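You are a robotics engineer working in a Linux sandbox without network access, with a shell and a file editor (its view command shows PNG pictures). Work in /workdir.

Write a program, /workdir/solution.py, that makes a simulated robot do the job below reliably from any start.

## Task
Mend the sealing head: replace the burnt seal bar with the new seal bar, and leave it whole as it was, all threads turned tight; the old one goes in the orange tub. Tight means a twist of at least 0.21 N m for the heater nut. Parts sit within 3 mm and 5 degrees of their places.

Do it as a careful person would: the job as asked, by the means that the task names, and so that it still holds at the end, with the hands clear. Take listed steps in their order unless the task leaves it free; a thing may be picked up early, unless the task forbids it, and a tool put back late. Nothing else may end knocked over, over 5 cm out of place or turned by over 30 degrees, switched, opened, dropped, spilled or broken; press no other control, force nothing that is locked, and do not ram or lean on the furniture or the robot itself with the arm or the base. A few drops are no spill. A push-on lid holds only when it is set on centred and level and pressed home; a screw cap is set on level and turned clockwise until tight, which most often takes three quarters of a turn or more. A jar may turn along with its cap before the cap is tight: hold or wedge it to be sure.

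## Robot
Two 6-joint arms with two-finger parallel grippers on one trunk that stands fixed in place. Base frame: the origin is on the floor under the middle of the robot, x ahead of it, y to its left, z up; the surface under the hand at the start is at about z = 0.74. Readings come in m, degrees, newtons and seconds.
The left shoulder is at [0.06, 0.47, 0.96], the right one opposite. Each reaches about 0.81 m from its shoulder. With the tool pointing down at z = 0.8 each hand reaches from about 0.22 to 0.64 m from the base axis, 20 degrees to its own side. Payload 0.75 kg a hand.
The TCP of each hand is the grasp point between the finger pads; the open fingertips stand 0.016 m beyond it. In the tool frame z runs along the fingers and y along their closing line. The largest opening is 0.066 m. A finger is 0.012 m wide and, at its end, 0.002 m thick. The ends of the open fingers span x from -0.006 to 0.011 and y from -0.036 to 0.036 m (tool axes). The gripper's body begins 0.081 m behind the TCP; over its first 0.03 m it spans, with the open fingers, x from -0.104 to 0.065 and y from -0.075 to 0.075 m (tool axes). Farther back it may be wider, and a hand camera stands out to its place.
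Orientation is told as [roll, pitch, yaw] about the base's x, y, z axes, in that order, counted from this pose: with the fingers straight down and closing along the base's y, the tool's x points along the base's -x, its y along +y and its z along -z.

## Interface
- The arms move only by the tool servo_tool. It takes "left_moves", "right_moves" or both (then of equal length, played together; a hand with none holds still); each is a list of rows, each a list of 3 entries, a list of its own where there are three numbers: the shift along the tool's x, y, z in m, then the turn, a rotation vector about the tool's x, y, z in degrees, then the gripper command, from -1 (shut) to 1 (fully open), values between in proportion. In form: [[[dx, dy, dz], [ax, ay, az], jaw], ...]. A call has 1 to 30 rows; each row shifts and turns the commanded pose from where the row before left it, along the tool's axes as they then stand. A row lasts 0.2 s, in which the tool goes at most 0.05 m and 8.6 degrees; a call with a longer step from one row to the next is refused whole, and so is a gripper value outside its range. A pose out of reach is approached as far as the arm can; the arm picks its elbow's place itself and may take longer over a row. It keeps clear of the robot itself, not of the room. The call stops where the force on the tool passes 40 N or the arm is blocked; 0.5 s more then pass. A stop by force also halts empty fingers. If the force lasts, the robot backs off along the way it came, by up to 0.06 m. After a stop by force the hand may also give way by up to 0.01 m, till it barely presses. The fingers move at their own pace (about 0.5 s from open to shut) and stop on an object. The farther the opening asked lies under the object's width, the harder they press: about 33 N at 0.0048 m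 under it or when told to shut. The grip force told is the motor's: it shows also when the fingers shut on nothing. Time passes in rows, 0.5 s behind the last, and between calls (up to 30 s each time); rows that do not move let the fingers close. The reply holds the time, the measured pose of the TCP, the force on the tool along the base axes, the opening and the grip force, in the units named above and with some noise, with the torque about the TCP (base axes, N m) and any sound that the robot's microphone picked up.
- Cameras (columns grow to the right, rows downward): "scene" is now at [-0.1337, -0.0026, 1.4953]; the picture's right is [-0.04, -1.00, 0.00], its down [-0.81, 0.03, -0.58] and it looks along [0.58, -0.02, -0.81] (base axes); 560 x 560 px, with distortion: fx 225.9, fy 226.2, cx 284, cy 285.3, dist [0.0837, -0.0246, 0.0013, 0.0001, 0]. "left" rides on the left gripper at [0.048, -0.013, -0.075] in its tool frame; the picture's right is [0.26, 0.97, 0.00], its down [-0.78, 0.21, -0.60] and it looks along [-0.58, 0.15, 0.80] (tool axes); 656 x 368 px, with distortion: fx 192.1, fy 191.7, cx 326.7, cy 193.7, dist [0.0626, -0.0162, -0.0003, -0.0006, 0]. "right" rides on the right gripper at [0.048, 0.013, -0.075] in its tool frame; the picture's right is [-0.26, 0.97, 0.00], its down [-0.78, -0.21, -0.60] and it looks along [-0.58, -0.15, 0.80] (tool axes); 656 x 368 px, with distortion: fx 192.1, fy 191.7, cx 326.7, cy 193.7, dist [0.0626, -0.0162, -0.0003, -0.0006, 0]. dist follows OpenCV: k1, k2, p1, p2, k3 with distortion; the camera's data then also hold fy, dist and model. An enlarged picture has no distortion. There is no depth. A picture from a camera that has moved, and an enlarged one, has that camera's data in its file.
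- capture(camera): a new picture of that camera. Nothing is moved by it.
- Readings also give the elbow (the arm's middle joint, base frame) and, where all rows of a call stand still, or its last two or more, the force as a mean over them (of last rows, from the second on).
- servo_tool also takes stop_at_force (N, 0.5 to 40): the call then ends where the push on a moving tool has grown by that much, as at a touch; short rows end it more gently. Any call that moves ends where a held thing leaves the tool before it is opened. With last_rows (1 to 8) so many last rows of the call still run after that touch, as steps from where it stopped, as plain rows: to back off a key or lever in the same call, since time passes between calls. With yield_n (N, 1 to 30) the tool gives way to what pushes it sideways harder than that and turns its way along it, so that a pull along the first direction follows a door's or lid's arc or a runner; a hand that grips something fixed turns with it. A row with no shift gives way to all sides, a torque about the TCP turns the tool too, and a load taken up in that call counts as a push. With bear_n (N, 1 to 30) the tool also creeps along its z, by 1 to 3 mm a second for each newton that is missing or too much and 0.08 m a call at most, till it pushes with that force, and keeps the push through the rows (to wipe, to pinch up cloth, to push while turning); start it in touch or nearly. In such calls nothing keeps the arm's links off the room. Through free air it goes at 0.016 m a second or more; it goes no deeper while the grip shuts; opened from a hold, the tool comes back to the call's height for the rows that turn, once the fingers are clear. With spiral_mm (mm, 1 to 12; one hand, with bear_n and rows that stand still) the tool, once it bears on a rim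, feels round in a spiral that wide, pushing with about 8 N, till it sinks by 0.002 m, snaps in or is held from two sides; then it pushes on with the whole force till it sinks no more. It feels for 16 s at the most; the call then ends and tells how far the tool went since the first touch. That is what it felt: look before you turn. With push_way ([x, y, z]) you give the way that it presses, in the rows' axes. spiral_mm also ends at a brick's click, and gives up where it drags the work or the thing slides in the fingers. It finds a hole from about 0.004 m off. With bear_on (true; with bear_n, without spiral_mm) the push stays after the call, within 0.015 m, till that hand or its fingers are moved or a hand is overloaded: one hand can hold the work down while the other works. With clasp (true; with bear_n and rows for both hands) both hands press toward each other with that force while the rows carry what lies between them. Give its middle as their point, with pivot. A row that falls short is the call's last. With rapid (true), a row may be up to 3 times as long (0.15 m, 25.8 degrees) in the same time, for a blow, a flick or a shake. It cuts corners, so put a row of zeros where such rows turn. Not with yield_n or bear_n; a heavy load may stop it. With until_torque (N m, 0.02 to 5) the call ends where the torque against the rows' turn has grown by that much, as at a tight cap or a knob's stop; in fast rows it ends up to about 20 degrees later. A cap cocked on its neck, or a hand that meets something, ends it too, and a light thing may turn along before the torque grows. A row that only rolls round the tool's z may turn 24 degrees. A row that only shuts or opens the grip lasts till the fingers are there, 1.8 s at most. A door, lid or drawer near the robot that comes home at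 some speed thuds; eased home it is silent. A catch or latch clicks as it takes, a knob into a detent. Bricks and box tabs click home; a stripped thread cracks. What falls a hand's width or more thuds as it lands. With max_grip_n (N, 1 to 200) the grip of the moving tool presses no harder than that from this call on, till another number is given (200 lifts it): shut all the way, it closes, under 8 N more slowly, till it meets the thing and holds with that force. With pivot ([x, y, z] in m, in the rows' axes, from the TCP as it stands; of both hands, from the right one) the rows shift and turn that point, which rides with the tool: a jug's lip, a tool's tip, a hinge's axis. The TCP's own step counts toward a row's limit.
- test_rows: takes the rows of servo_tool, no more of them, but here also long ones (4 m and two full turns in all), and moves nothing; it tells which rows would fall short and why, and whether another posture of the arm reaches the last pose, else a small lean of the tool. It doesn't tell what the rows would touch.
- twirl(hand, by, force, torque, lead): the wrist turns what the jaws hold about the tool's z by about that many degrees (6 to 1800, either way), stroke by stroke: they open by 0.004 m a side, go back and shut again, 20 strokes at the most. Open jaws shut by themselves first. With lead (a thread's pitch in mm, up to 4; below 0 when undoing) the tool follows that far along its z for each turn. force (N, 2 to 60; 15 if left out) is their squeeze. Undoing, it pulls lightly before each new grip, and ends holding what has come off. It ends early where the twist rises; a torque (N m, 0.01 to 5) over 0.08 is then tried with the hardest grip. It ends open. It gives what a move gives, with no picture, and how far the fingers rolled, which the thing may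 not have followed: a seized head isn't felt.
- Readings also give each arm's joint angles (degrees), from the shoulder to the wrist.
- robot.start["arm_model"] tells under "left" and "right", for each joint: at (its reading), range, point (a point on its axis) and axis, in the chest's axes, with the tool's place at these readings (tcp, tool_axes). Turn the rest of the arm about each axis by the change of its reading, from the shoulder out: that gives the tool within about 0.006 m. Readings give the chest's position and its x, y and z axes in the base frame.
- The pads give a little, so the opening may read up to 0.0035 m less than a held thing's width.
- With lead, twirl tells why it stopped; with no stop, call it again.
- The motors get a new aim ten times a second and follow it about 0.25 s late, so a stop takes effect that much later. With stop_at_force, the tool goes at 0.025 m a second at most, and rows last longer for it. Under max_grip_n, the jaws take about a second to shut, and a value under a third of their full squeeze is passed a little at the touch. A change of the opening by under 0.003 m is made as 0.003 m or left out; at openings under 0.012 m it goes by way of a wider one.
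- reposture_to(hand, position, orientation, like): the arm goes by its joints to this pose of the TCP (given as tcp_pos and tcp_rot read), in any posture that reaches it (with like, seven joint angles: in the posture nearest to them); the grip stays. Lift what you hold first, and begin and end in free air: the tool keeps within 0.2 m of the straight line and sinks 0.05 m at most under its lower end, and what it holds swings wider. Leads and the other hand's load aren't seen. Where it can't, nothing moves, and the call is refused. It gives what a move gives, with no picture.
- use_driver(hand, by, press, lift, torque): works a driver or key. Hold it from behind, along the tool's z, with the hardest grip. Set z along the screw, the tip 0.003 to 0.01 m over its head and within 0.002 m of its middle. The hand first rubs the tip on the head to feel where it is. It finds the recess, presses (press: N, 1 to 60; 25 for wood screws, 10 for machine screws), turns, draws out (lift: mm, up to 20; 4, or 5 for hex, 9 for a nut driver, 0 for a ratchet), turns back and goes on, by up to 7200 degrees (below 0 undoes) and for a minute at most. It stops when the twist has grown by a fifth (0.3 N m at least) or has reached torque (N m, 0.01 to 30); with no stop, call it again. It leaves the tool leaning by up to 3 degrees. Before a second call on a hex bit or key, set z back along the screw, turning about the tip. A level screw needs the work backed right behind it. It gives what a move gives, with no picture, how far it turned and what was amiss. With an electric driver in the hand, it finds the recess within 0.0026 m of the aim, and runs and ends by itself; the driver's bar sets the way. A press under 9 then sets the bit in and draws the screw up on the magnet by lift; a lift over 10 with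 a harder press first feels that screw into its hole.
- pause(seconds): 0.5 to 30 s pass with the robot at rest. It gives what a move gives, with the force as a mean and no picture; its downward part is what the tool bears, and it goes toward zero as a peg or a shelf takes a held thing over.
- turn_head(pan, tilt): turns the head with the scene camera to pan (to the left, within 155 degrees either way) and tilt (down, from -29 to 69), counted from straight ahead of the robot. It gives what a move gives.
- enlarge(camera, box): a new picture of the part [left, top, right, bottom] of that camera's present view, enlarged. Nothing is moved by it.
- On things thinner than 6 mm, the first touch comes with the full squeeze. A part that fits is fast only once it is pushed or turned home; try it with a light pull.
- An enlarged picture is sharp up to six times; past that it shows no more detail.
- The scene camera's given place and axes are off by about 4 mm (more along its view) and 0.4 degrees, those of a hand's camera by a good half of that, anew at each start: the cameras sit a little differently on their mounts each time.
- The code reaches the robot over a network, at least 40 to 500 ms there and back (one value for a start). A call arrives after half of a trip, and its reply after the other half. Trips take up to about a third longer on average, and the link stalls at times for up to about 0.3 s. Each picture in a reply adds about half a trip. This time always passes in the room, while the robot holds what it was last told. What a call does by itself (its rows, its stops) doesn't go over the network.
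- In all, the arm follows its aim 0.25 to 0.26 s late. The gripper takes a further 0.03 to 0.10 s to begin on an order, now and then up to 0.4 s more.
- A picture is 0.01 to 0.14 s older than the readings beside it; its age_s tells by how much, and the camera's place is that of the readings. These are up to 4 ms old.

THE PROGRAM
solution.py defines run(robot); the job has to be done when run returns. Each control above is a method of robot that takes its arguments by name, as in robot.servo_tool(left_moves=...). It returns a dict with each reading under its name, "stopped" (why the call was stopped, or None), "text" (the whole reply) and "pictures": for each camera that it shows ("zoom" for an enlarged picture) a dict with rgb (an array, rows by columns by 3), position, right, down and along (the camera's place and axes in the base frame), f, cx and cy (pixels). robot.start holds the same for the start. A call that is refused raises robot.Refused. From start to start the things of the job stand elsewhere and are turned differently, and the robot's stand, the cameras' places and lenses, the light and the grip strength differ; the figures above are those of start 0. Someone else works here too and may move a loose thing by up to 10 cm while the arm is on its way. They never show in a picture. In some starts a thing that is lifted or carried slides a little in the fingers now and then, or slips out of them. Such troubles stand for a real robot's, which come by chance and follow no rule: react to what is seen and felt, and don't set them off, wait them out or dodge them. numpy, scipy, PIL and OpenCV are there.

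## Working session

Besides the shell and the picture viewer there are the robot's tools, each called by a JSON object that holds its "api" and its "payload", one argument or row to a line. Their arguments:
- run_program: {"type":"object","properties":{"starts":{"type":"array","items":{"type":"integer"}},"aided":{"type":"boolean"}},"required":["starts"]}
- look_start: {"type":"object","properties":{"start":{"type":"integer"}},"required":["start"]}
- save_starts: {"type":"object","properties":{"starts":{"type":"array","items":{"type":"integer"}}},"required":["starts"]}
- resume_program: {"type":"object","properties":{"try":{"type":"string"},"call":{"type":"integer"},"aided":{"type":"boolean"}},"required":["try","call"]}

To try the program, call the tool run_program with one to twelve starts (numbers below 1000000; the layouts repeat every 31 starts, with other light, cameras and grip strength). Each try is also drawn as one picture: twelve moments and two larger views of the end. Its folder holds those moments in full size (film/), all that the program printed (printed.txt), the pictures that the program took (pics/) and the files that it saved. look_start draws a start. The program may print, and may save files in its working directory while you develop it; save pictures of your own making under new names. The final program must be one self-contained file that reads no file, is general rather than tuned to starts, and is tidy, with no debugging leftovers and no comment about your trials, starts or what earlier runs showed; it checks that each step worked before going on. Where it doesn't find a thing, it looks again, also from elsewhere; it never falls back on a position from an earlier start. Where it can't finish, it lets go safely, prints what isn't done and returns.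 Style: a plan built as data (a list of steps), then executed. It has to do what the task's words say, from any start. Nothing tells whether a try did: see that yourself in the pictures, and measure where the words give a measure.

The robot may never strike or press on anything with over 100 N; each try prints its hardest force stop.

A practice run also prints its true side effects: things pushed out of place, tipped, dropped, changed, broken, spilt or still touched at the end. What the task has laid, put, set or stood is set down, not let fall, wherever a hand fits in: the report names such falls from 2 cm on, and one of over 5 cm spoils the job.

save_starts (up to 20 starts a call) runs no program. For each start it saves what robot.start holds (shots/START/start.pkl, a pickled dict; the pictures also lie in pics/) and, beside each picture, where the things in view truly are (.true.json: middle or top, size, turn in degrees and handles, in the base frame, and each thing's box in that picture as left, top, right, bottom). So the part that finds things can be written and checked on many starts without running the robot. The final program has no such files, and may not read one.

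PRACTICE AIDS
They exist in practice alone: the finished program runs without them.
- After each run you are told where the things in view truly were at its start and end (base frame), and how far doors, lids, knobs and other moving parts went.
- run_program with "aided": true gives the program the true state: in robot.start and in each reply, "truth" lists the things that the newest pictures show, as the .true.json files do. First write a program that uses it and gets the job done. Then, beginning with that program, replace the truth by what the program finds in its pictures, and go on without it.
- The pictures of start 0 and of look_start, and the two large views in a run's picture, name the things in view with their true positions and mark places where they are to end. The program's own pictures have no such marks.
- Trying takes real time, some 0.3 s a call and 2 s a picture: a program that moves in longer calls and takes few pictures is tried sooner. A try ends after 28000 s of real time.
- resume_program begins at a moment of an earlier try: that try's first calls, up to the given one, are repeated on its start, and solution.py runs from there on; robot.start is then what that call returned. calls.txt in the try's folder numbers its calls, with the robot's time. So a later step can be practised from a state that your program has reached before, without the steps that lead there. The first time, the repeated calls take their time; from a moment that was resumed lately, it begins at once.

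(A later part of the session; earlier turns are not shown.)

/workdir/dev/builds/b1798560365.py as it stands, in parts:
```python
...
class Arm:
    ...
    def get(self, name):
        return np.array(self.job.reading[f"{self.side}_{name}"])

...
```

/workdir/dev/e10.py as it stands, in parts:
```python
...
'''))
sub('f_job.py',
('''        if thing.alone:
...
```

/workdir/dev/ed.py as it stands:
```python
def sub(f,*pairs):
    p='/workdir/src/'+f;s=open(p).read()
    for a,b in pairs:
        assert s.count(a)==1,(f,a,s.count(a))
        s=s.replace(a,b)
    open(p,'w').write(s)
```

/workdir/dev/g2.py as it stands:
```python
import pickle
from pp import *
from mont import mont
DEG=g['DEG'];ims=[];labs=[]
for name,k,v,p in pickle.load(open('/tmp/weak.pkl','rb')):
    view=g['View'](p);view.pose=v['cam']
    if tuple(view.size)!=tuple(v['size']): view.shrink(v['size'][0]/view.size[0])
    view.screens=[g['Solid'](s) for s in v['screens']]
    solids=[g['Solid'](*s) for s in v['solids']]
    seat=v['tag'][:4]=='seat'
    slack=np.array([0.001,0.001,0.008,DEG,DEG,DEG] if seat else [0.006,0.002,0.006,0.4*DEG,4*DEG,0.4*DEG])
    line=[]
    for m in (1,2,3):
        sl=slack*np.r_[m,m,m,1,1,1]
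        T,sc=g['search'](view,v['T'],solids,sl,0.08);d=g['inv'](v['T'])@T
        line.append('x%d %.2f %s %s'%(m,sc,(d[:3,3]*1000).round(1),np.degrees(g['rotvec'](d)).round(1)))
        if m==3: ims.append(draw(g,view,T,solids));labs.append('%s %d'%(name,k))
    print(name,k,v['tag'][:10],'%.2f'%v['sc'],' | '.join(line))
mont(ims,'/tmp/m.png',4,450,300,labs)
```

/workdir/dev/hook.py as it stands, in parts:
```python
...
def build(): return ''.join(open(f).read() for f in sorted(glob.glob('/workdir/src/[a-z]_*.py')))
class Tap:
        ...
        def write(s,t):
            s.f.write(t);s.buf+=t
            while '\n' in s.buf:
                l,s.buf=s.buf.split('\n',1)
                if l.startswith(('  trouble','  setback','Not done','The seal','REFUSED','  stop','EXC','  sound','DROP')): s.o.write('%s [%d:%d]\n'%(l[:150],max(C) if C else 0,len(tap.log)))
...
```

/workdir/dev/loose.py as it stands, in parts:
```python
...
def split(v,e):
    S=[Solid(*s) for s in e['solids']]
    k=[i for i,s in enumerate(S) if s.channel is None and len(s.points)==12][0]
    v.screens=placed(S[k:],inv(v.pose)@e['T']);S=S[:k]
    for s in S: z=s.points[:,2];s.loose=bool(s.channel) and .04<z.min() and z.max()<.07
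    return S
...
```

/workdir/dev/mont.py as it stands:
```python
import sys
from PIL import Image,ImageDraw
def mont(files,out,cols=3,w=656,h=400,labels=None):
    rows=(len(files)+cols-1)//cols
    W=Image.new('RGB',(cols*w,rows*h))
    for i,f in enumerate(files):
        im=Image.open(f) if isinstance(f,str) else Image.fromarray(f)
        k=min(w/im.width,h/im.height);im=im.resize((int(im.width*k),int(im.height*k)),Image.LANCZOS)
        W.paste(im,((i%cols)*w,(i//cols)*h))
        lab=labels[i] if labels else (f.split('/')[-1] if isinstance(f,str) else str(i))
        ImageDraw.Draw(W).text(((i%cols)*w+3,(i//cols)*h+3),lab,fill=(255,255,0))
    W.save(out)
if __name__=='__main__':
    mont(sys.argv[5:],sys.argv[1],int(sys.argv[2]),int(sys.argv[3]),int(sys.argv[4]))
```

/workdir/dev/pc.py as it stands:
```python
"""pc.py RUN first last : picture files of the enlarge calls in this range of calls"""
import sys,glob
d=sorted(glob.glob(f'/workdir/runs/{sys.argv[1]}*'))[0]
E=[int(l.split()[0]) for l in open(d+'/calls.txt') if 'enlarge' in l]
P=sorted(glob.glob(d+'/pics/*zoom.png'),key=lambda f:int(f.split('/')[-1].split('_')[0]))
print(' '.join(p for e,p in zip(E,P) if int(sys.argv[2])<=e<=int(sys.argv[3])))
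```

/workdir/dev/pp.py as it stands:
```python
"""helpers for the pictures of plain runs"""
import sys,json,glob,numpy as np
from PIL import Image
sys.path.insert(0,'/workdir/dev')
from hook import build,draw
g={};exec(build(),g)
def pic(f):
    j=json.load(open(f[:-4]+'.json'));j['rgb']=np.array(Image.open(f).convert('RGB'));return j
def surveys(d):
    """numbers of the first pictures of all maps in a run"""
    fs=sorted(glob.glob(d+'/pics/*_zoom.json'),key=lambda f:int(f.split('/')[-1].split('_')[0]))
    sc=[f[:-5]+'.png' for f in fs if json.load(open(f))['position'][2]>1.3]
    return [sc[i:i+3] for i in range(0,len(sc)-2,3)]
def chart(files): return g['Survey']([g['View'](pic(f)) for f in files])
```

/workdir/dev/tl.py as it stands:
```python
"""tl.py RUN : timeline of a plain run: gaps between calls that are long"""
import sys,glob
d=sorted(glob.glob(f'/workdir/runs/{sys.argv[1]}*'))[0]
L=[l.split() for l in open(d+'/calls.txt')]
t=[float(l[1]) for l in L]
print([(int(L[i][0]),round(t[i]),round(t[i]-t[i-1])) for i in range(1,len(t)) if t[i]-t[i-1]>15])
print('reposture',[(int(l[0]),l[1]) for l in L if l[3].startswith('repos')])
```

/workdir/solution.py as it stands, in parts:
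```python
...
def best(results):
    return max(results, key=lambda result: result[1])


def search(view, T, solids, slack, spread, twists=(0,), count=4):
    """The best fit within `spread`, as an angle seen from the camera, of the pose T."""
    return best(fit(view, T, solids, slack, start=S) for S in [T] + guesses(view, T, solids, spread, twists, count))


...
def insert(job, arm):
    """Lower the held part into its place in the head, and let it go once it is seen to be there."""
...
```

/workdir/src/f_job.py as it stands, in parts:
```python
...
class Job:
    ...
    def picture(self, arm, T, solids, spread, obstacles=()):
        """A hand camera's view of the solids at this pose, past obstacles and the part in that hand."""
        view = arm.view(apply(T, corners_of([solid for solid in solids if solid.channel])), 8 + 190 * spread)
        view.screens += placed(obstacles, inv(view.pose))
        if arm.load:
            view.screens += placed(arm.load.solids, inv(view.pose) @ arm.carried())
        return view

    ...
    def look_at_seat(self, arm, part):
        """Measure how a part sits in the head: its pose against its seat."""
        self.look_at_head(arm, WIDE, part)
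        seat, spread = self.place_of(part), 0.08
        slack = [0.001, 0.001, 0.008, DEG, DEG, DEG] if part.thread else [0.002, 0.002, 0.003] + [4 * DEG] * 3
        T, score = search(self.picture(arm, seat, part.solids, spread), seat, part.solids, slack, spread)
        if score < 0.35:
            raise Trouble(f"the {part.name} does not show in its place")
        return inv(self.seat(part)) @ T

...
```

View /tmp/m.png

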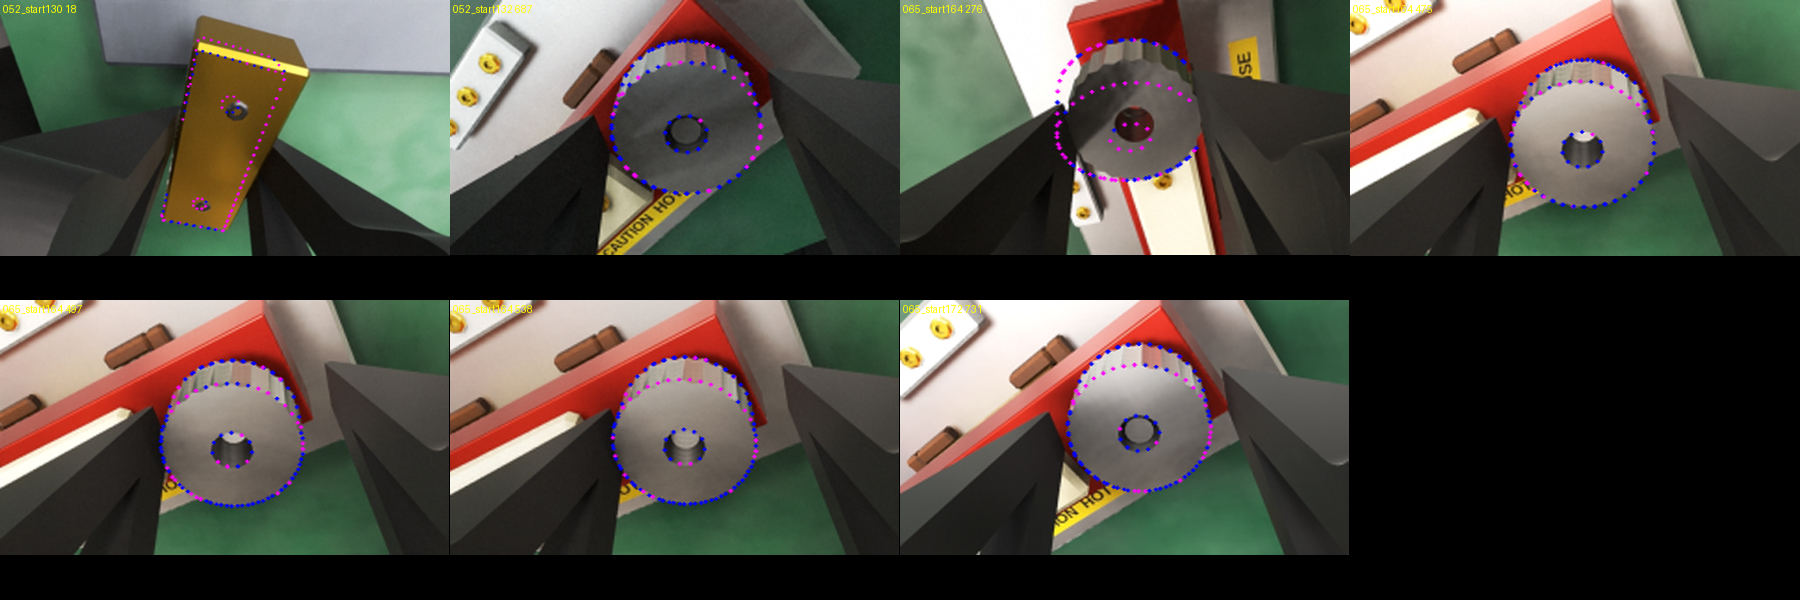

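```bash
cd /workdir/dev; cp -r ../src /tmp/src_063; python3 - <<'EOF'
from ed import sub
sub('f_job.py',("""        T, score = search(self.picture(arm, seat, part.solids, spread), seat, part.solids, slack, spread)
        if score < 0.35:
""","""        view = self.picture(arm, seat, part.solids, spread)
        T, score = search(view, seat, part.solids, slack, spread)
        if score < 0.5:       # the head itself may have been measured a little off
            T, score = best([(T, score), search(view, seat, part.solids, 2 * np.array(slack), spread)])
        if score < 0.35:
"""))
EOF
cd /workdir; python3 -c "import sys;sys.path.insert(0,'dev');from hook import build;open('solution.py','w').write(build())"; python3 dev/lint.py; diff /tmp/solution_063.py solution.py; cp solution.py /tmp/solution_066.py
cd dev; sed -i 's/for m in (1,2,3):/for m in (1,2):/; s/sl=slack\*np.r_\[m,m,m,1,1,1\]/sl=slack*m/; s/if m==3:/if m==2:/' g2.py; python3 g2.py | grep seat
```

```text
lines 1819 long [] trailing []
unused arg gold light
unused arg scarlet light
words []
1162c1162,1165
<         T, score = search(self.picture(arm, seat, part.solids, spread), seat, part.solids, slack, spread)
---
>         view = self.picture(arm, seat, part.solids, spread)
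>         T, score = search(view, seat, part.solids, slack, spread)
>         if score < 0.5:       # the head itself may have been measured a little off
>             T, score = best([(T, score), search(view, seat, part.solids, 2 * np.array(slack), spread)])
052_start132 687 seat right 0.36 x1 0.36 [ 0.2 -0.3 -2.5] [0.1 0.  0. ] | x2 0.73 [ 1.8 -0.1 -0.4] [ 0.2  0.3 -0.1]
065_start164 475 seat right 0.21 x1 0.21 [ 0.  -0.1  0.9] [ 0.  0. -0.] | x2 0.74 [ 2.  -0.4  2.1] [ 0.5  0.3 -0.2]
065_start164 497 seat right 0.21 x1 0.21 [ 0.4 -0.2  1. ] [0.  0.1 0. ] | x2 0.72 [ 2.3 -0.3  2.4] [0.6 0.4 0.2]
065_start164 538 seat right 0.15 x1 0.15 [ 0.4 -0.2  0. ] [0.1 0.1 0. ] | x2 0.59 [ 2.6 -0.2  1.5] [0.2 0.6 0.2]
065_start172 731 seat right 0.46 x1 0.46 [ 0.5 -0.1 -2.2] [-0.   0.1 -0. ] | x2 0.69 [ 1.5  0.3 -0. ] [-0.3  0.4  0. ]
```

{"api": "run_program", "payload": {
  "starts": [173,174,175,176,177,178,179,180,181,182],
  "aided": false
}}

```text
start 173: the program ran to its end; ended at 1357 s after 773 calls; force stops 0; side effects: none; picture: runs/066_start173/film.png
truly, at the start (base frame, m): head carrier middle [0.433, -0.076, 0.778], turned -122.0 degrees; new seal bar middle [0.308, 0.221, 0.758], turned -110.0 degrees; heater block middle [0.433, -0.076, 0.795], turned -122.0 degrees; heater nut middle [0.462, -0.03, 0.809], turned -122.0 degrees; heater nut middle [0.404, -0.122, 0.809], turned -122.0 degrees; burnt seal bar middle [0.433, -0.076, 0.772], turned -122.0 degrees; orange tub top [0.42, -0.324, 0.743], turned -62.0 degrees; orange tub middle [0.42, -0.324, 0.757], turned -62.0 degrees; repair kit board middle [0.43, 0.281, 0.744], turned -98.0 degrees; leaflet middle [0.742, -0.055, 0.873], turned -75.0 degrees; air filter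 middle [0.71, 0.36, 0.747], turned 96.0 degrees
truly, at the end (base frame, m): head carrier middle [0.434, -0.075, 0.778], turned -122.0 degrees; new seal bar middle [0.435, -0.074, 0.772], turned -122.0 degrees; heater block middle [0.434, -0.074, 0.795], turned -122.0 degrees; heater nut middle [0.463, -0.029, 0.809], turned -148.0 degrees; heater nut middle [0.406, -0.121, 0.809], turned -39.0 degrees; burnt seal bar middle [0.419, -0.322, 0.754], turned 119.0 degrees; orange tub top [0.42, -0.324, 0.743], turned -62.0 degrees; orange tub middle [0.42, -0.324, 0.757], turned -62.0 degrees; repair kit board middle [0.43, 0.281, 0.744], turned -98.0 degrees
truly, parts that move: heat sealer arm turns from 0 (shut) to 22 (open) degrees: -0 at the start, -0 to -0 on the way, -0 at the end
measure the hand cameras
clear the workplace
draw the head between the arms
  trouble: the head is not yet within reach
undo the left nut
take off the left nut
undo the right nut
take off the right nut
lift off the heater block
put the burnt bar in the tub
lay in the new bar
set the heater block back
see that the block lies flat
set the right nut on its stud
run the right nut down
set the left nut on its stud
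run the left nut down
level the heater block
tighten the right nut
tighten the left nut
try both nuts once more
see that the block still lies flat
push the head back to its place
The sealing head is mended.

start 174: the program ran to its end; ended at 1188 s after 764 calls; force stops 0; side effects: none; picture: runs/066_start174/film.png
truly, at the start (base frame, m): head carrier middle [0.395, -0.084, 0.778], turned -72.0 degrees; new seal bar middle [0.521, 0.098, 0.75], turned 4.0 degrees; heater block middle [0.395, -0.084, 0.795], turned -72.0 degrees; heater nut middle [0.378, -0.033, 0.809], turned -72.0 degrees; heater nut middle [0.412, -0.136, 0.809], turned -72.0 degrees; burnt seal bar middle [0.395, -0.084, 0.772], turned -72.0 degrees; orange tub top [0.39, -0.331, 0.743], turned -68.0 degrees; repair kit board middle [0.394, 0.292, 0.744], turned -93.0 degrees; orange tub middle [0.39, -0.331, 0.757], turned -68.0 degrees; leaflet middle [0.686, -0.05, 0.873], turned -94.0 degrees
truly, at the end (base frame, m): head carrier middle [0.391, -0.079, 0.778], turned -72.0 degrees; new seal bar middle [0.391, -0.078, 0.772], turned -73.0 degrees; heater block middle [0.392, -0.079, 0.795], turned -72.0 degrees; heater nut middle [0.375, -0.027, 0.809], turned 157.0 degrees; heater nut middle [0.408, -0.13, 0.809], turned -104.0 degrees; burnt seal bar middle [0.389, -0.329, 0.754], turned -68.0 degrees; orange tub top [0.39, -0.331, 0.743], turned -68.0 degrees; orange tub middle [0.39, -0.331, 0.757], turned -68.0 degrees; repair kit board middle [0.394, 0.292, 0.744], turned -93.0 degrees; air filter middle [0.66, 0.36, 0.747], turned 96.0 degrees
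measure the hand cameras
clear the workplace
draw the head between the arms
undo the left nut
take off the left nut
undo the right nut
take off the right nut
lift off the heater block
put the burnt bar in the tub
lay in the new bar
set the heater block back
see that the block lies flat
set the right nut on its stud
run the right nut down
set the left nut on its stud
  trouble: the left arm was stopped on its way
run the left nut down
level the heater block
tighten the right nut
tighten the left nut
try both nuts once more
see that the block still lies flat
push the head back to its place
The sealing head is mended.

start 175: the program ran to its end; ended at 1086 s after 737 calls; force stops 0; side effects: none; picture: runs/066_start175/film.png
truly, at the start (base frame, m): head carrier middle [0.332, 0.098, 0.778], turned -113.0 degrees; new seal bar middle [0.338, 0.302, 0.758], turned -87.0 degrees; heater block middle [0.332, 0.098, 0.795], turned -113.0 degrees; heater nut middle [0.353, 0.148, 0.809], turned -113.0 degrees; heater nut middle [0.311, 0.048, 0.809], turned -113.0 degrees; burnt seal bar middle [0.332, 0.098, 0.772], turned -113.0 degrees; orange tub top [0.357, -0.216, 0.743], turned -90.0 degrees; orange tub middle [0.357, -0.216, 0.757], turned -90.0 degrees; repair kit board middle [0.372, 0.386, 0.744], turned -96.0 degrees; leaflet middle [0.67, 0.093, 0.873], turned -91.0 degrees
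truly, at the end (base frame, m): head carrier middle [0.329, 0.097, 0.778], turned -112.0 degrees; new seal bar middle [0.329, 0.098, 0.772], turned -112.0 degrees; heater block middle [0.329, 0.098, 0.795], turned -113.0 degrees; heater nut middle [0.35, 0.147, 0.809], turned 165.0 degrees; heater nut middle [0.309, 0.047, 0.809], turned -50.0 degrees; burnt seal bar middle [0.359, -0.21, 0.754], turned -89.0 degrees; orange tub top [0.357, -0.216, 0.743], turned -90.0 degrees; repair kit board middle [0.372, 0.386, 0.744], turned -96.0 degrees; orange tub middle [0.357, -0.216, 0.757], turned -90.0 degrees; air filter middle [0.66, 0.46, 0.747], turned 96.0 degrees
measure the hand cameras
clear the workplace
draw the head between the arms
undo the left nut
take off the left nut
undo the right nut
take off the right nut
lift off the heater block
put the burnt bar in the tub
lay in the new bar
set the heater block back
see that the block lies flat
set the right nut on its stud
run the right nut down
set the left nut on its stud
run the left nut down
level the heater block
tighten the right nut
tighten the left nut
try both nuts once more
see that the block still lies flat
push the head back to its place
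The sealing head is mended.

start 176: the program ran to its end; ended at 1068 s after 723 calls; force stops 0; side effects: none; picture: runs/066_start176/film.png
truly, at the start (base frame, m): head carrier middle [0.378, -0.119, 0.778], turned -158.0 degrees; new seal bar middle [0.299, 0.24, 0.758], turned 43.0 degrees; heater block middle [0.378, -0.119, 0.795], turned -158.0 degrees; heater nut middle [0.428, -0.099, 0.809], turned -158.0 degrees; heater nut middle [0.328, -0.139, 0.809], turned -158.0 degrees; burnt seal bar middle [0.378, -0.119, 0.772], turned -158.0 degrees; orange tub top [0.442, -0.32, 0.743], turned -80.0 degrees; orange tub middle [0.442, -0.32, 0.757], turned -80.0 degrees; repair kit board middle [0.405, 0.295, 0.744], turned -92.0 degrees; leaflet middle [0.719, -0.042, 0.873], turned -98.0 degrees
truly, at the end (base frame, m): head carrier middle [0.375, -0.116, 0.778], turned -157.0 degrees; new seal bar middle [0.375, -0.115, 0.772], turned 23.0 degrees; heater block middle [0.375, -0.115, 0.795], turned -157.0 degrees; heater nut middle [0.425, -0.095, 0.809], turned 44.0 degrees; heater nut middle [0.325, -0.137, 0.809], turned 123.0 degrees; burnt seal bar middle [0.442, -0.319, 0.754], turned -79.0 degrees; orange tub top [0.442, -0.32, 0.743], turned -80.0 degrees; repair kit board middle [0.405, 0.295, 0.744], turned -92.0 degrees; orange tub middle [0.442, -0.32, 0.757], turned -80.0 degrees
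measure the hand cameras
clear the workplace
draw the head between the arms
undo the left nut
take off the left nut
undo the right nut
take off the right nut
lift off the heater block
put the burnt bar in the tub
lay in the new bar
set the heater block back
see that the block lies flat
set the right nut on its stud
run the right nut down
set the left nut on its stud
run the left nut down
level the heater block
tighten the right nut
tighten the left nut
try both nuts once more
see that the block still lies flat
push the head back to its place
The sealing head is mended.

start 177: the program ran to its end; ended at 1279 s after 758 calls; force stops 0; side effects: none; picture: runs/066_start177/film.png
truly, at the start (base frame, m): head carrier middle [0.472, 0.113, 0.778], turned -101.0 degrees; new seal bar middle [0.315, 0.451, 0.758], turned -143.0 degrees; heater block middle [0.472, 0.113, 0.795], turned -101.0 degrees; heater nut middle [0.483, 0.166, 0.809], turned -101.0 degrees; heater nut middle [0.461, 0.061, 0.809], turned -101.0 degrees; burnt seal bar middle [0.472, 0.113, 0.772], turned -101.0 degrees; orange tub top [0.409, -0.161, 0.743], turned -72.0 degrees; orange tub middle [0.409, -0.161, 0.757], turned -72.0 degrees; repair kit board middle [0.378, 0.42, 0.744], turned -94.0 degrees; leaflet middle [0.704, 0.122, 0.873], turned -90.0 degrees; air filter middle [0.66, 0.51, 0.747], turned 96.0 degrees
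truly, at the end (base frame, m): head carrier middle [0.475, 0.116, 0.778], turned -100.0 degrees; new seal bar middle [0.475, 0.116, 0.772], turned 80.0 degrees; heater block middle [0.475, 0.117, 0.795], turned -101.0 degrees; heater nut middle [0.484, 0.169, 0.809], turned -148.0 degrees; heater nut middle [0.465, 0.063, 0.809], turned -57.0 degrees; burnt seal bar middle [0.408, -0.159, 0.754], turned -72.0 degrees; orange tub top [0.409, -0.161, 0.743], turned -72.0 degrees; repair kit board middle [0.378, 0.42, 0.744], turned -94.0 degrees; orange tub middle [0.409, -0.161, 0.757], turned -72.0 degrees; air filter middle [0.66, 0.51, 0.747], turned 96.0 degrees
measure the hand cameras
clear the workplace
draw the head between the arms
undo the left nut
take off the left nut
undo the right nut
take off the right nut
lift off the heater block
put the burnt bar in the tub
lay in the new bar
  trouble: the new bar does not show in the hand
set the heater block back
see that the block lies flat
set the right nut on its stud
run the right nut down
set the left nut on its stud
run the left nut down
level the heater block
tighten the right nut
tighten the left nut
try both nuts once more
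see that the block still lies flat
push the head back to its place
The sealing head is mended.

start 178: the program ran to its end; ended at 1095 s after 730 calls; force stops 0; side effects: none; picture: runs/066_start178/film.png
truly, at the start (base frame, m): head carrier middle [0.431, -0.125, 0.778], turned -83.0 degrees; new seal bar middle [0.463, 0.203, 0.758], turned 10.0 degrees; heater block middle [0.431, -0.125, 0.795], turned -83.0 degrees; heater nut middle [0.425, -0.072, 0.809], turned -83.0 degrees; heater nut middle [0.437, -0.179, 0.809], turned -83.0 degrees; burnt seal bar middle [0.431, -0.125, 0.772], turned -83.0 degrees; orange tub top [0.475, -0.311, 0.743], turned -94.0 degrees; orange tub middle [0.475, -0.311, 0.757], turned -94.0 degrees; repair kit board middle [0.496, 0.299, 0.744], turned -96.0 degrees
truly, at the end (base frame, m): head carrier middle [0.424, -0.116, 0.778], turned -83.0 degrees; new seal bar middle [0.424, -0.116, 0.772], turned -83.0 degrees; heater block middle [0.423, -0.116, 0.795], turned -84.0 degrees; heater nut middle [0.418, -0.062, 0.809], turned -146.0 degrees; heater nut middle [0.43, -0.17, 0.809], turned -64.0 degrees; burnt seal bar middle [0.476, -0.311, 0.754], turned -93.0 degrees; orange tub top [0.475, -0.311, 0.743], turned -94.0 degrees; orange tub middle [0.475, -0.311, 0.757], turned -94.0 degrees; repair kit board middle [0.496, 0.299, 0.744], turned -96.0 degrees
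truly, parts that move: heat sealer arm turns from 0 (shut) to 22 (open) degrees: -0 at the start, -0 to -0 on the way, -0 at the end
measure the hand cameras
clear the workplace
draw the head between the arms
undo the left nut
take off the left nut
undo the right nut
take off the right nut
lift off the heater block
put the burnt bar in the tub
lay in the new bar
set the heater block back
see that the block lies flat
set the right nut on its stud
run the right nut down
set the left nut on its stud
run the left nut down
level the heater block
tighten the right nut
tighten the left nut
try both nuts once more
see that the block still lies flat
push the head back to its place
The sealing head is mended.

start 179: the program ran to its end; ended at 1143 s after 728 calls; force stops 0; side effects: none; picture: runs/066_start179/film.png
truly, at the start (base frame, m): head carrier middle [0.362, -0.058, 0.778], turned -116.0 degrees; new seal bar middle [0.425, 0.205, 0.758], turned 20.0 degrees; heater block middle [0.362, -0.058, 0.795], turned -116.0 degrees; heater nut middle [0.386, -0.01, 0.809], turned -116.0 degrees; heater nut middle [0.338, -0.107, 0.809], turned -116.0 degrees; burnt seal bar middle [0.362, -0.058, 0.772], turned -116.0 degrees; orange tub top [0.36, -0.296, 0.743], turned -83.0 degrees; orange tub middle [0.36, -0.296, 0.757], turned -83.0 degrees; repair kit board middle [0.386, 0.275, 0.744], turned -101.0 degrees
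truly, at the end (base frame, m): head carrier middle [0.361, -0.057, 0.778], turned -115.0 degrees; new seal bar middle [0.361, -0.057, 0.772], turned -115.0 degrees; heater block middle [0.362, -0.057, 0.795], turned -115.0 degrees; heater nut middle [0.384, -0.009, 0.809], turned -116.0 degrees; heater nut middle [0.338, -0.106, 0.809], turned 129.0 degrees; burnt seal bar middle [0.362, -0.297, 0.754], turned -83.0 degrees; orange tub top [0.36, -0.296, 0.743], turned -83.0 degrees; orange tub middle [0.36, -0.296, 0.757], turned -83.0 degrees; repair kit board middle [0.386, 0.275, 0.744], turned -101.0 degrees; air filter middle [0.66, 0.36, 0.747], turned 96.0 degrees
measure the hand cameras
clear the workplace
draw the head between the arms
undo the left nut
take off the left nut
undo the right nut
take off the right nut
lift off the heater block
put the burnt bar in the tub
lay in the new bar
  trouble: the new bar is not where it was
set the heater block back
see that the block lies flat
set the right nut on its stud
run the right nut down
set the left nut on its stud
run the left nut down
level the heater block
tighten the right nut
tighten the left nut
try both nuts once more
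see that the block still lies flat
push the head back to its place
The sealing head is mended.

start 180: the program ran to its end; ended at 1210 s after 750 calls; force stops 0; side effects: none; picture: runs/066_start180/film.png
truly, at the start (base frame, m): head carrier middle [0.417, -0.08, 0.778], turned -77.0 degrees; new seal bar middle [0.356, 0.185, 0.757], turned -144.0 degrees; heater block middle [0.417, -0.08, 0.795], turned -77.0 degrees; heater nut middle [0.405, -0.027, 0.809], turned -77.0 degrees; heater nut middle [0.43, -0.132, 0.809], turned -77.0 degrees; burnt seal bar middle [0.417, -0.08, 0.772], turned -77.0 degrees; orange tub top [0.465, -0.277, 0.743], turned -80.0 degrees; orange tub middle [0.465, -0.277, 0.757], turned -80.0 degrees
truly, at the end (base frame, m): head carrier middle [0.41, -0.069, 0.778], turned -77.0 degrees; new seal bar middle [0.41, -0.068, 0.772], turned 103.0 degrees; heater block middle [0.411, -0.069, 0.795], turned -76.0 degrees; heater nut middle [0.398, -0.016, 0.809], turned -135.0 degrees; heater nut middle [0.423, -0.121, 0.809], turned -68.0 degrees; burnt seal bar middle [0.467, -0.278, 0.754], turned -80.0 degrees; orange tub top [0.465, -0.277, 0.743], turned -80.0 degrees; orange tub middle [0.465, -0.277, 0.757], turned -80.0 degrees; repair kit board middle [0.496, 0.301, 0.744], turned -92.0 degrees
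measure the hand cameras
clear the workplace
draw the head between the arms
undo the left nut
take off the left nut
undo the right nut
take off the right nut
lift off the heater block
put the burnt bar in the tub
lay in the new bar
set the heater block back
see that the block lies flat
set the right nut on its stud
run the right nut down
set the left nut on its stud
run the left nut down
level the heater block
tighten the right nut
tighten the left nut
try both nuts once more
see that the block still lies flat
push the head back to its place
The sealing head is mended.

start 181: the program ran to its end; ended at 1200 s after 719 calls; force stops 0; side effects: none; picture: runs/066_start181/film.png
truly, at the start (base frame, m): head carrier middle [0.375, -0.001, 0.778], turned -115.0 degrees; new seal bar middle [0.504, 0.11, 0.75], turned 114.0 degrees; heater block middle [0.375, -0.001, 0.795], turned -115.0 degrees; heater nut middle [0.398, 0.048, 0.809], turned -115.0 degrees; heater nut middle [0.352, -0.05, 0.809], turned -115.0 degrees; burnt seal bar middle [0.375, -0.001, 0.772], turned -115.0 degrees; orange tub top [0.34, -0.251, 0.743], turned -64.0 degrees; orange tub middle [0.34, -0.251, 0.757], turned -64.0 degrees; repair kit board middle [0.387, 0.338, 0.744], turned -91.0 degrees; leaflet middle [0.682, 0.034, 0.873], turned -82.0 degrees
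truly, at the end (base frame, m): head carrier middle [0.378, -0.001, 0.778], turned -115.0 degrees; new seal bar middle [0.378, -0.001, 0.772], turned 65.0 degrees; heater block middle [0.378, -0.001, 0.795], turned -115.0 degrees; heater nut middle [0.401, 0.048, 0.809], turned -146.0 degrees; heater nut middle [0.356, -0.05, 0.809], turned -62.0 degrees; burnt seal bar middle [0.342, -0.253, 0.754], turned -64.0 degrees; orange tub top [0.34, -0.251, 0.743], turned -64.0 degrees; repair kit board middle [0.387, 0.338, 0.744], turned -91.0 degrees; orange tub middle [0.34, -0.251, 0.757], turned -64.0 degrees; air filter middle [0.66, 0.41, 0.747], turned 96.0 degrees
measure the hand cameras
clear the workplace
draw the head between the arms
undo the left nut
take off the left nut
undo the right nut
take off the right nut
lift off the heater block
put the burnt bar in the tub
lay in the new bar
set the heater block back
see that the block lies flat
set the right nut on its stud
run the right nut down
set the left nut on its stud
run the left nut down
level the heater block
tighten the right nut
tighten the left nut
try both nuts once more
see that the block still lies flat
push the head back to its place
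The sealing head is mended.

start 182: the program ran to its end; ended at 1218 s after 818 calls; force stops 0; side effects: none; picture: runs/066_start182/film.png
truly, at the start (base frame, m): head carrier middle [0.452, 0.064, 0.778], turned -71.0 degrees; new seal bar middle [0.622, 0.103, 0.75], turned -148.0 degrees; heater block middle [0.452, 0.064, 0.795], turned -71.0 degrees; heater nut middle [0.435, 0.116, 0.809], turned -71.0 degrees; heater nut middle [0.47, 0.013, 0.809], turned -71.0 degrees; burnt seal bar middle [0.452, 0.064, 0.772], turned -71.0 degrees; orange tub top [0.513, -0.223, 0.743], turned -106.0 degrees; orange tub middle [0.513, -0.223, 0.757], turned -106.0 degrees; repair kit board middle [0.495, 0.4, 0.744], turned -90.0 degrees
truly, at the end (base frame, m): head carrier middle [0.452, 0.065, 0.778], turned -71.0 degrees; new seal bar middle [0.452, 0.066, 0.772], turned 109.0 degrees; heater block middle [0.452, 0.065, 0.795], turned -71.0 degrees; heater nut middle [0.434, 0.116, 0.809], turned -116.0 degrees; heater nut middle [0.47, 0.014, 0.809], turned -76.0 degrees; burnt seal bar middle [0.513, -0.223, 0.754], turned -106.0 degrees; orange tub top [0.513, -0.223, 0.743], turned -106.0 degrees; repair kit board middle [0.495, 0.4, 0.744], turned -90.0 degrees; orange tub middle [0.513, -0.223, 0.757], turned -106.0 degrees
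measure the hand cameras
clear the workplace
draw the head between the arms
  trouble: the left arm was stopped on its way
undo the left nut
take off the left nut
undo the right nut
take off the right nut
lift off the heater block
put the burnt bar in the tub
lay in the new bar
set the heater block back
see that the block lies flat
set the right nut on its stud
run the right nut down
set the left nut on its stud
run the left nut down
level the heater block
tighten the right nut
tighten the left nut
try both nuts once more
see that the block still lies flat
push the head back to its place
The sealing head is mended.
```

```bash
cd /workdir; python3 - <<'EOF'
import sys,glob
sys.path.insert(0,'dev')
from pp import surveys
from mont import mont
fs=[];labs=[]
for s in range(173,183):
    d=f'/workdir/runs/066_start{s}'
    fs.append(surveys(d)[-1][1]);labs.append(str(s))
mont(fs,'/tmp/m.png',5,380,380,labs)
mont([sorted(glob.glob(f'/workdir/runs/066_start{s}/film/*'))[-1] for s in range(173,183)],'/tmp/m2.png',5,380,380,labs)
EOF
for s in 173 174 177 179 182; do echo $s; python3 dev/tl.py 066_start$s; done
```

```text
173
[(10, 45, 34), (27, 88, 17), (126, 278, 18)]
reposture [(1, '0.9'), (4, '6.1'), (22, '65.9')]
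174
[(10, 42, 32), (502, 862, 27)]
reposture [(1, '0.8'), (4, '5.7'), (490, '812.2'), (715, '1117.5')]
177
[(10, 45, 34), (106, 218, 18), (415, 789, 18)]
reposture [(1, '0.9'), (4, '5.6'), (425, '800.2'), (521, '948.2')]
179
[(10, 44, 34), (114, 212, 17), (302, 566, 35)]
reposture [(1, '0.9'), (4, '5.6')]
182
[(10, 40, 31), (33, 87, 19), (142, 250, 18), (250, 422, 16)]
reposture [(1, '0.8'), (4, '5.1'), (28, '64.0'), (435, '727.8')]
```

View /tmp/m.png

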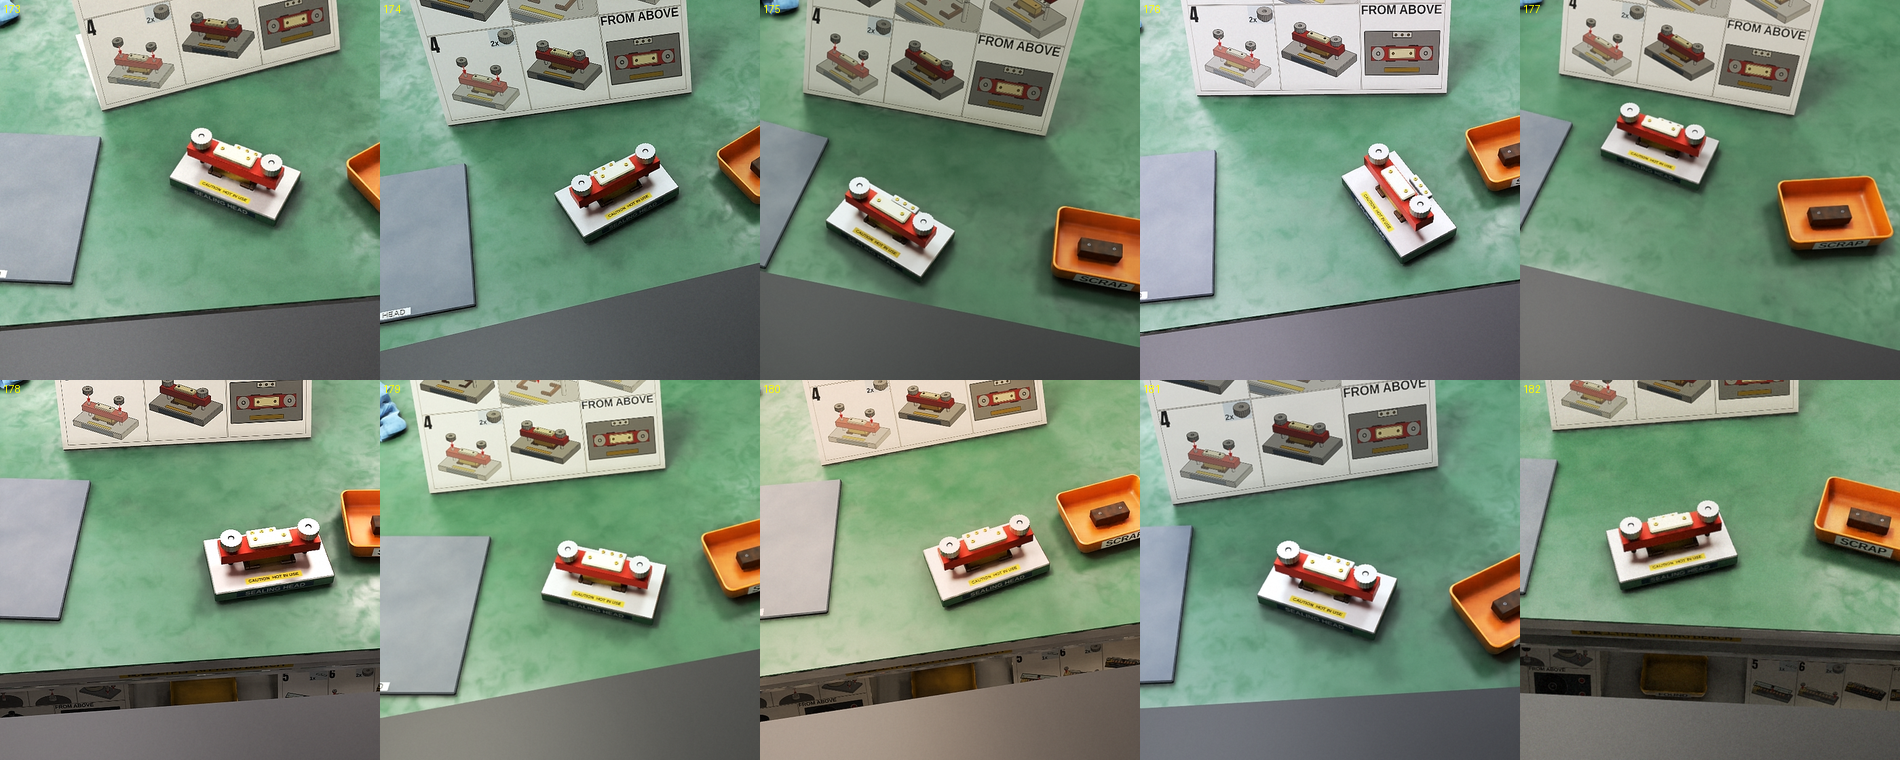

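View /tmp/m2.png

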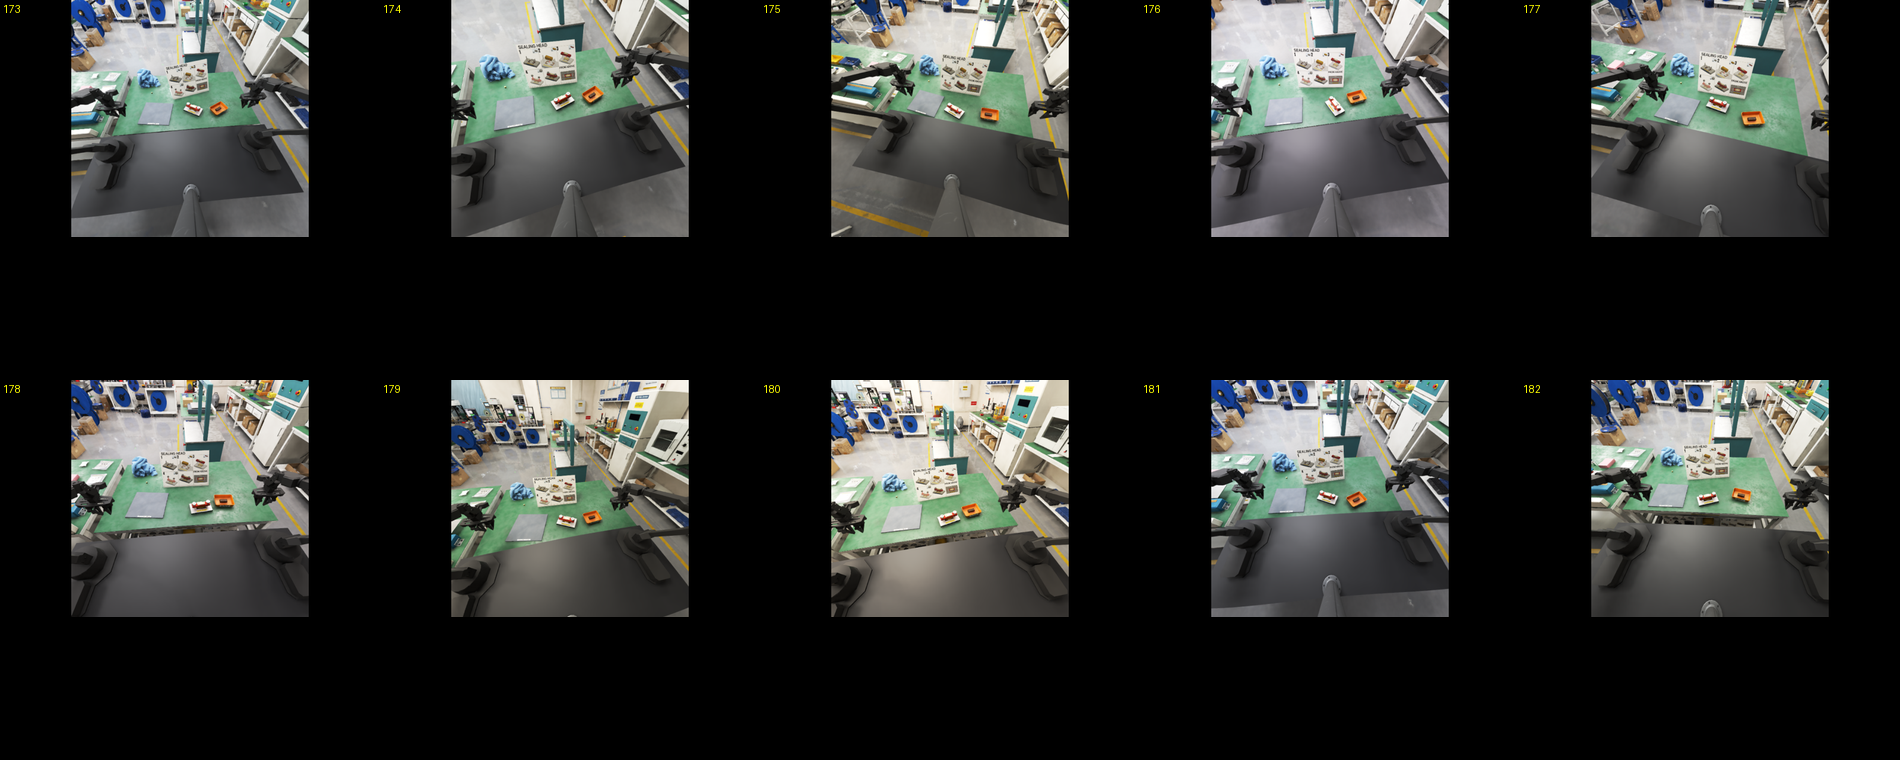

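```bash
cd /workdir; sed -n 12,24p runs/066_start173/calls.txt | tr '\n' ';'; echo; sed -n 12,30p runs/066_start182/calls.txt | tr '\n' ';'; echo; sed -n 478,492p runs/066_start174/calls.txt | tr '\n' ';'; echo
python3 dev/mont.py /tmp/m.png 8 235 190 $(python3 dev/pc.py 066_start174 468 502 | tr ' ' '\n' | tail -16) $(python3 dev/pc.py 066_start177 283 345 | tr ' ' '\n' | head -16) $(python3 dev/pc.py 066_start179 284 310 | tr ' ' '\n' | head -16); for a in "174 468 502" "177 283 345" "179 284 310"; do set -- $a; python3 dev/pc.py 066_start$1 $2 $3 | wc -w; done
```

```text
12 50.1 s servo_tool;13 50.5 s enlarge;14 52.8 s servo_tool;15 54.3 s servo_tool;16 55.6 s servo_tool;17 58.6 s servo_tool;18 59.6 s servo_tool;19 60.9 s servo_tool;20 63.0 s servo_tool;21 63.4 s enlarge;22 65.9 s reposture_to;23 69.0 s servo_tool;24 69.3 s enlarge;
12 44.3 s servo_tool;13 44.4 s enlarge;14 46.6 s servo_tool;15 48.0 s servo_tool;16 49.1 s servo_tool;17 50.1 s servo_tool;18 50.9 s servo_tool;19 51.9 s servo_tool;20 52.7 s servo_tool;21 53.5 s servo_tool;22 54.6 s servo_tool;23 57.5 s servo_tool;24 58.3 s servo_tool;25 59.2 s servo_tool;26 61.5 s servo_tool;27 63.1 s servo_tool;28 64.0 s reposture_to;29 67.0 s servo_tool;30 67.1 s enlarge;
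478 796.8 s servo_tool;479 797.6 s servo_tool;480 798.5 s servo_tool;481 799.9 s servo_tool;482 800.8 s servo_tool;483 801.8 s servo_tool;484 803.5 s servo_tool;485 803.6 s enlarge;486 807.4 s servo_tool;487 808.2 s servo_tool;488 809.3 s servo_tool;489 811.3 s servo_tool;490 812.2 s reposture_to;491 815.5 s servo_tool;492 815.6 s enlarge;
12
21
13
```

View /tmp/m.png

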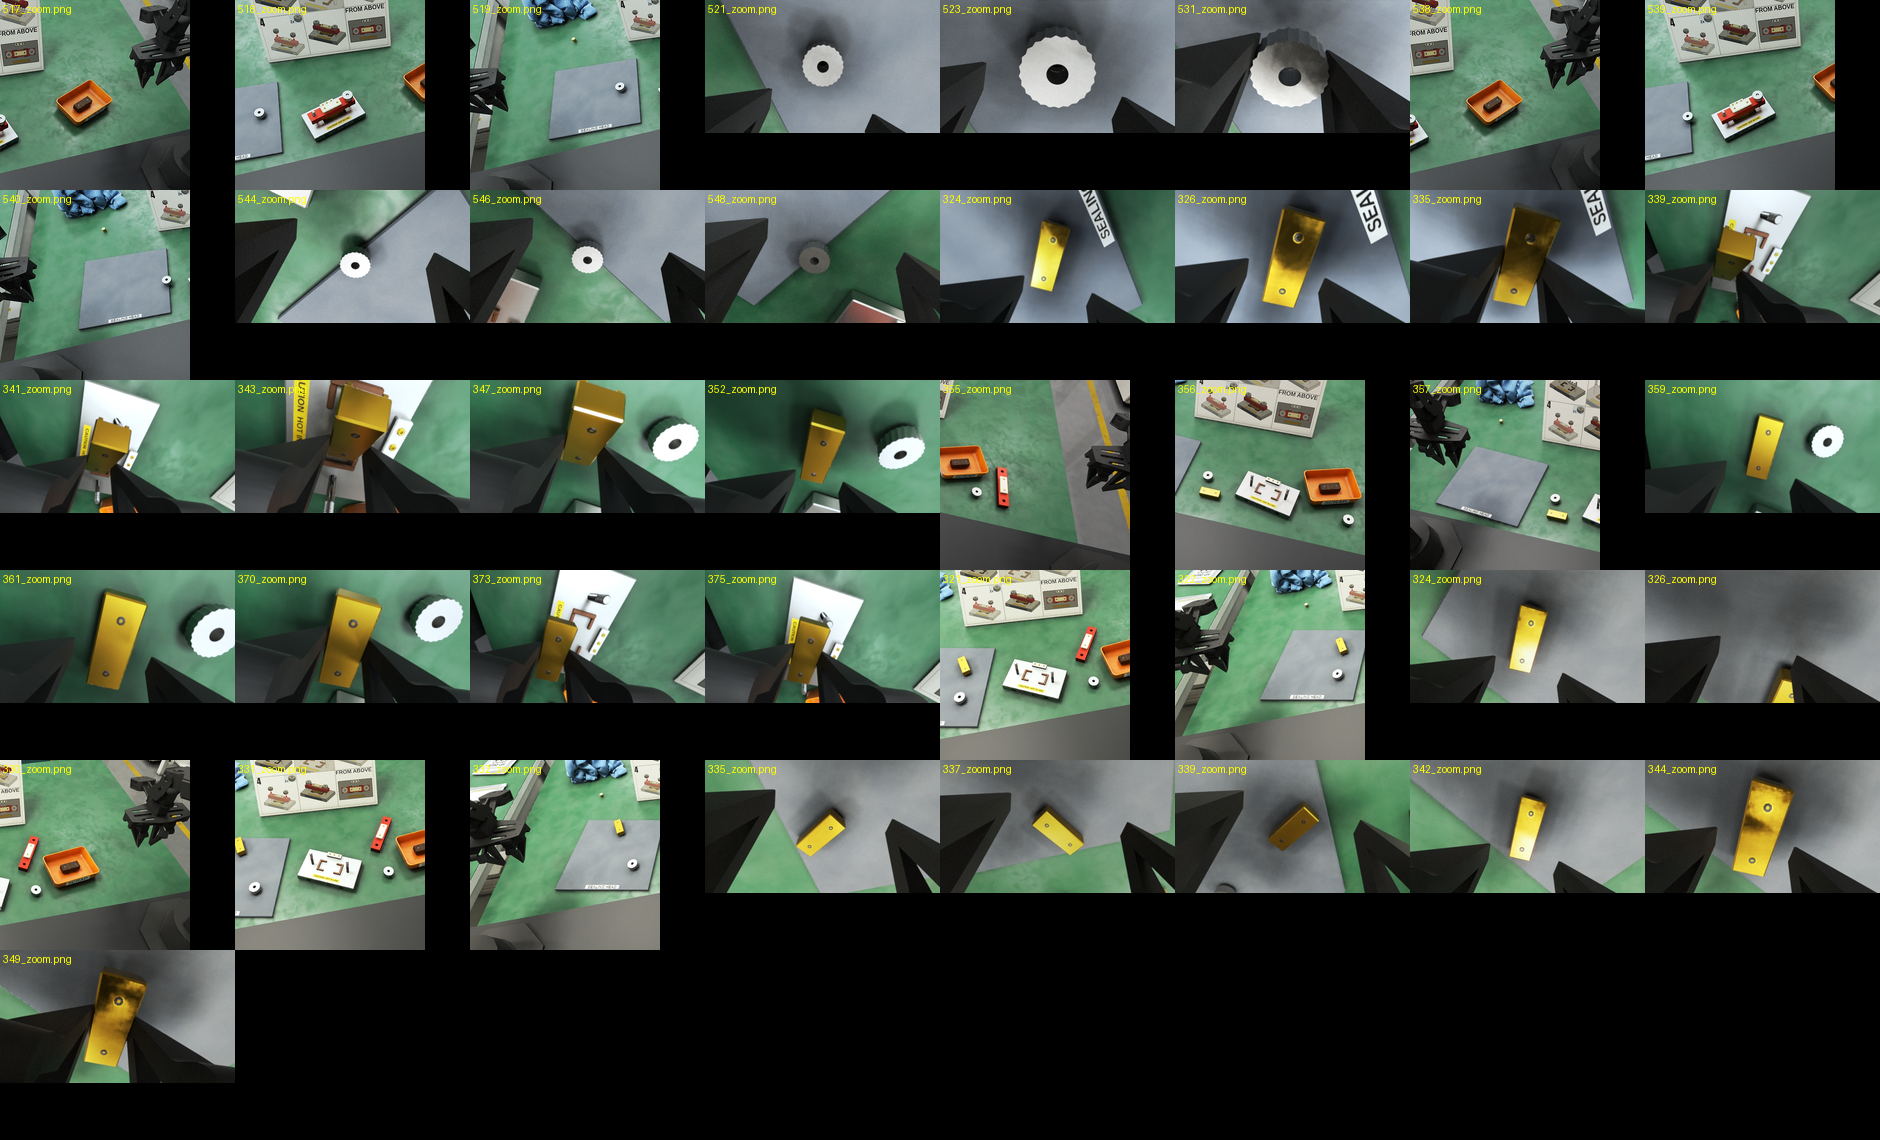

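```bash
cd /workdir; cmp solution.py /tmp/solution_066.py && cat > solution.py <<'EOF'
def run(robot):
    s = robot.start
    print(s.get("stopped"))
    print([l for l in s["text"].split("\n") if any(k in l for k in ("grip_width", "contact_force", "tcp_pos", "reach", "sound"))])
EOF
```

```text
(no output)
```

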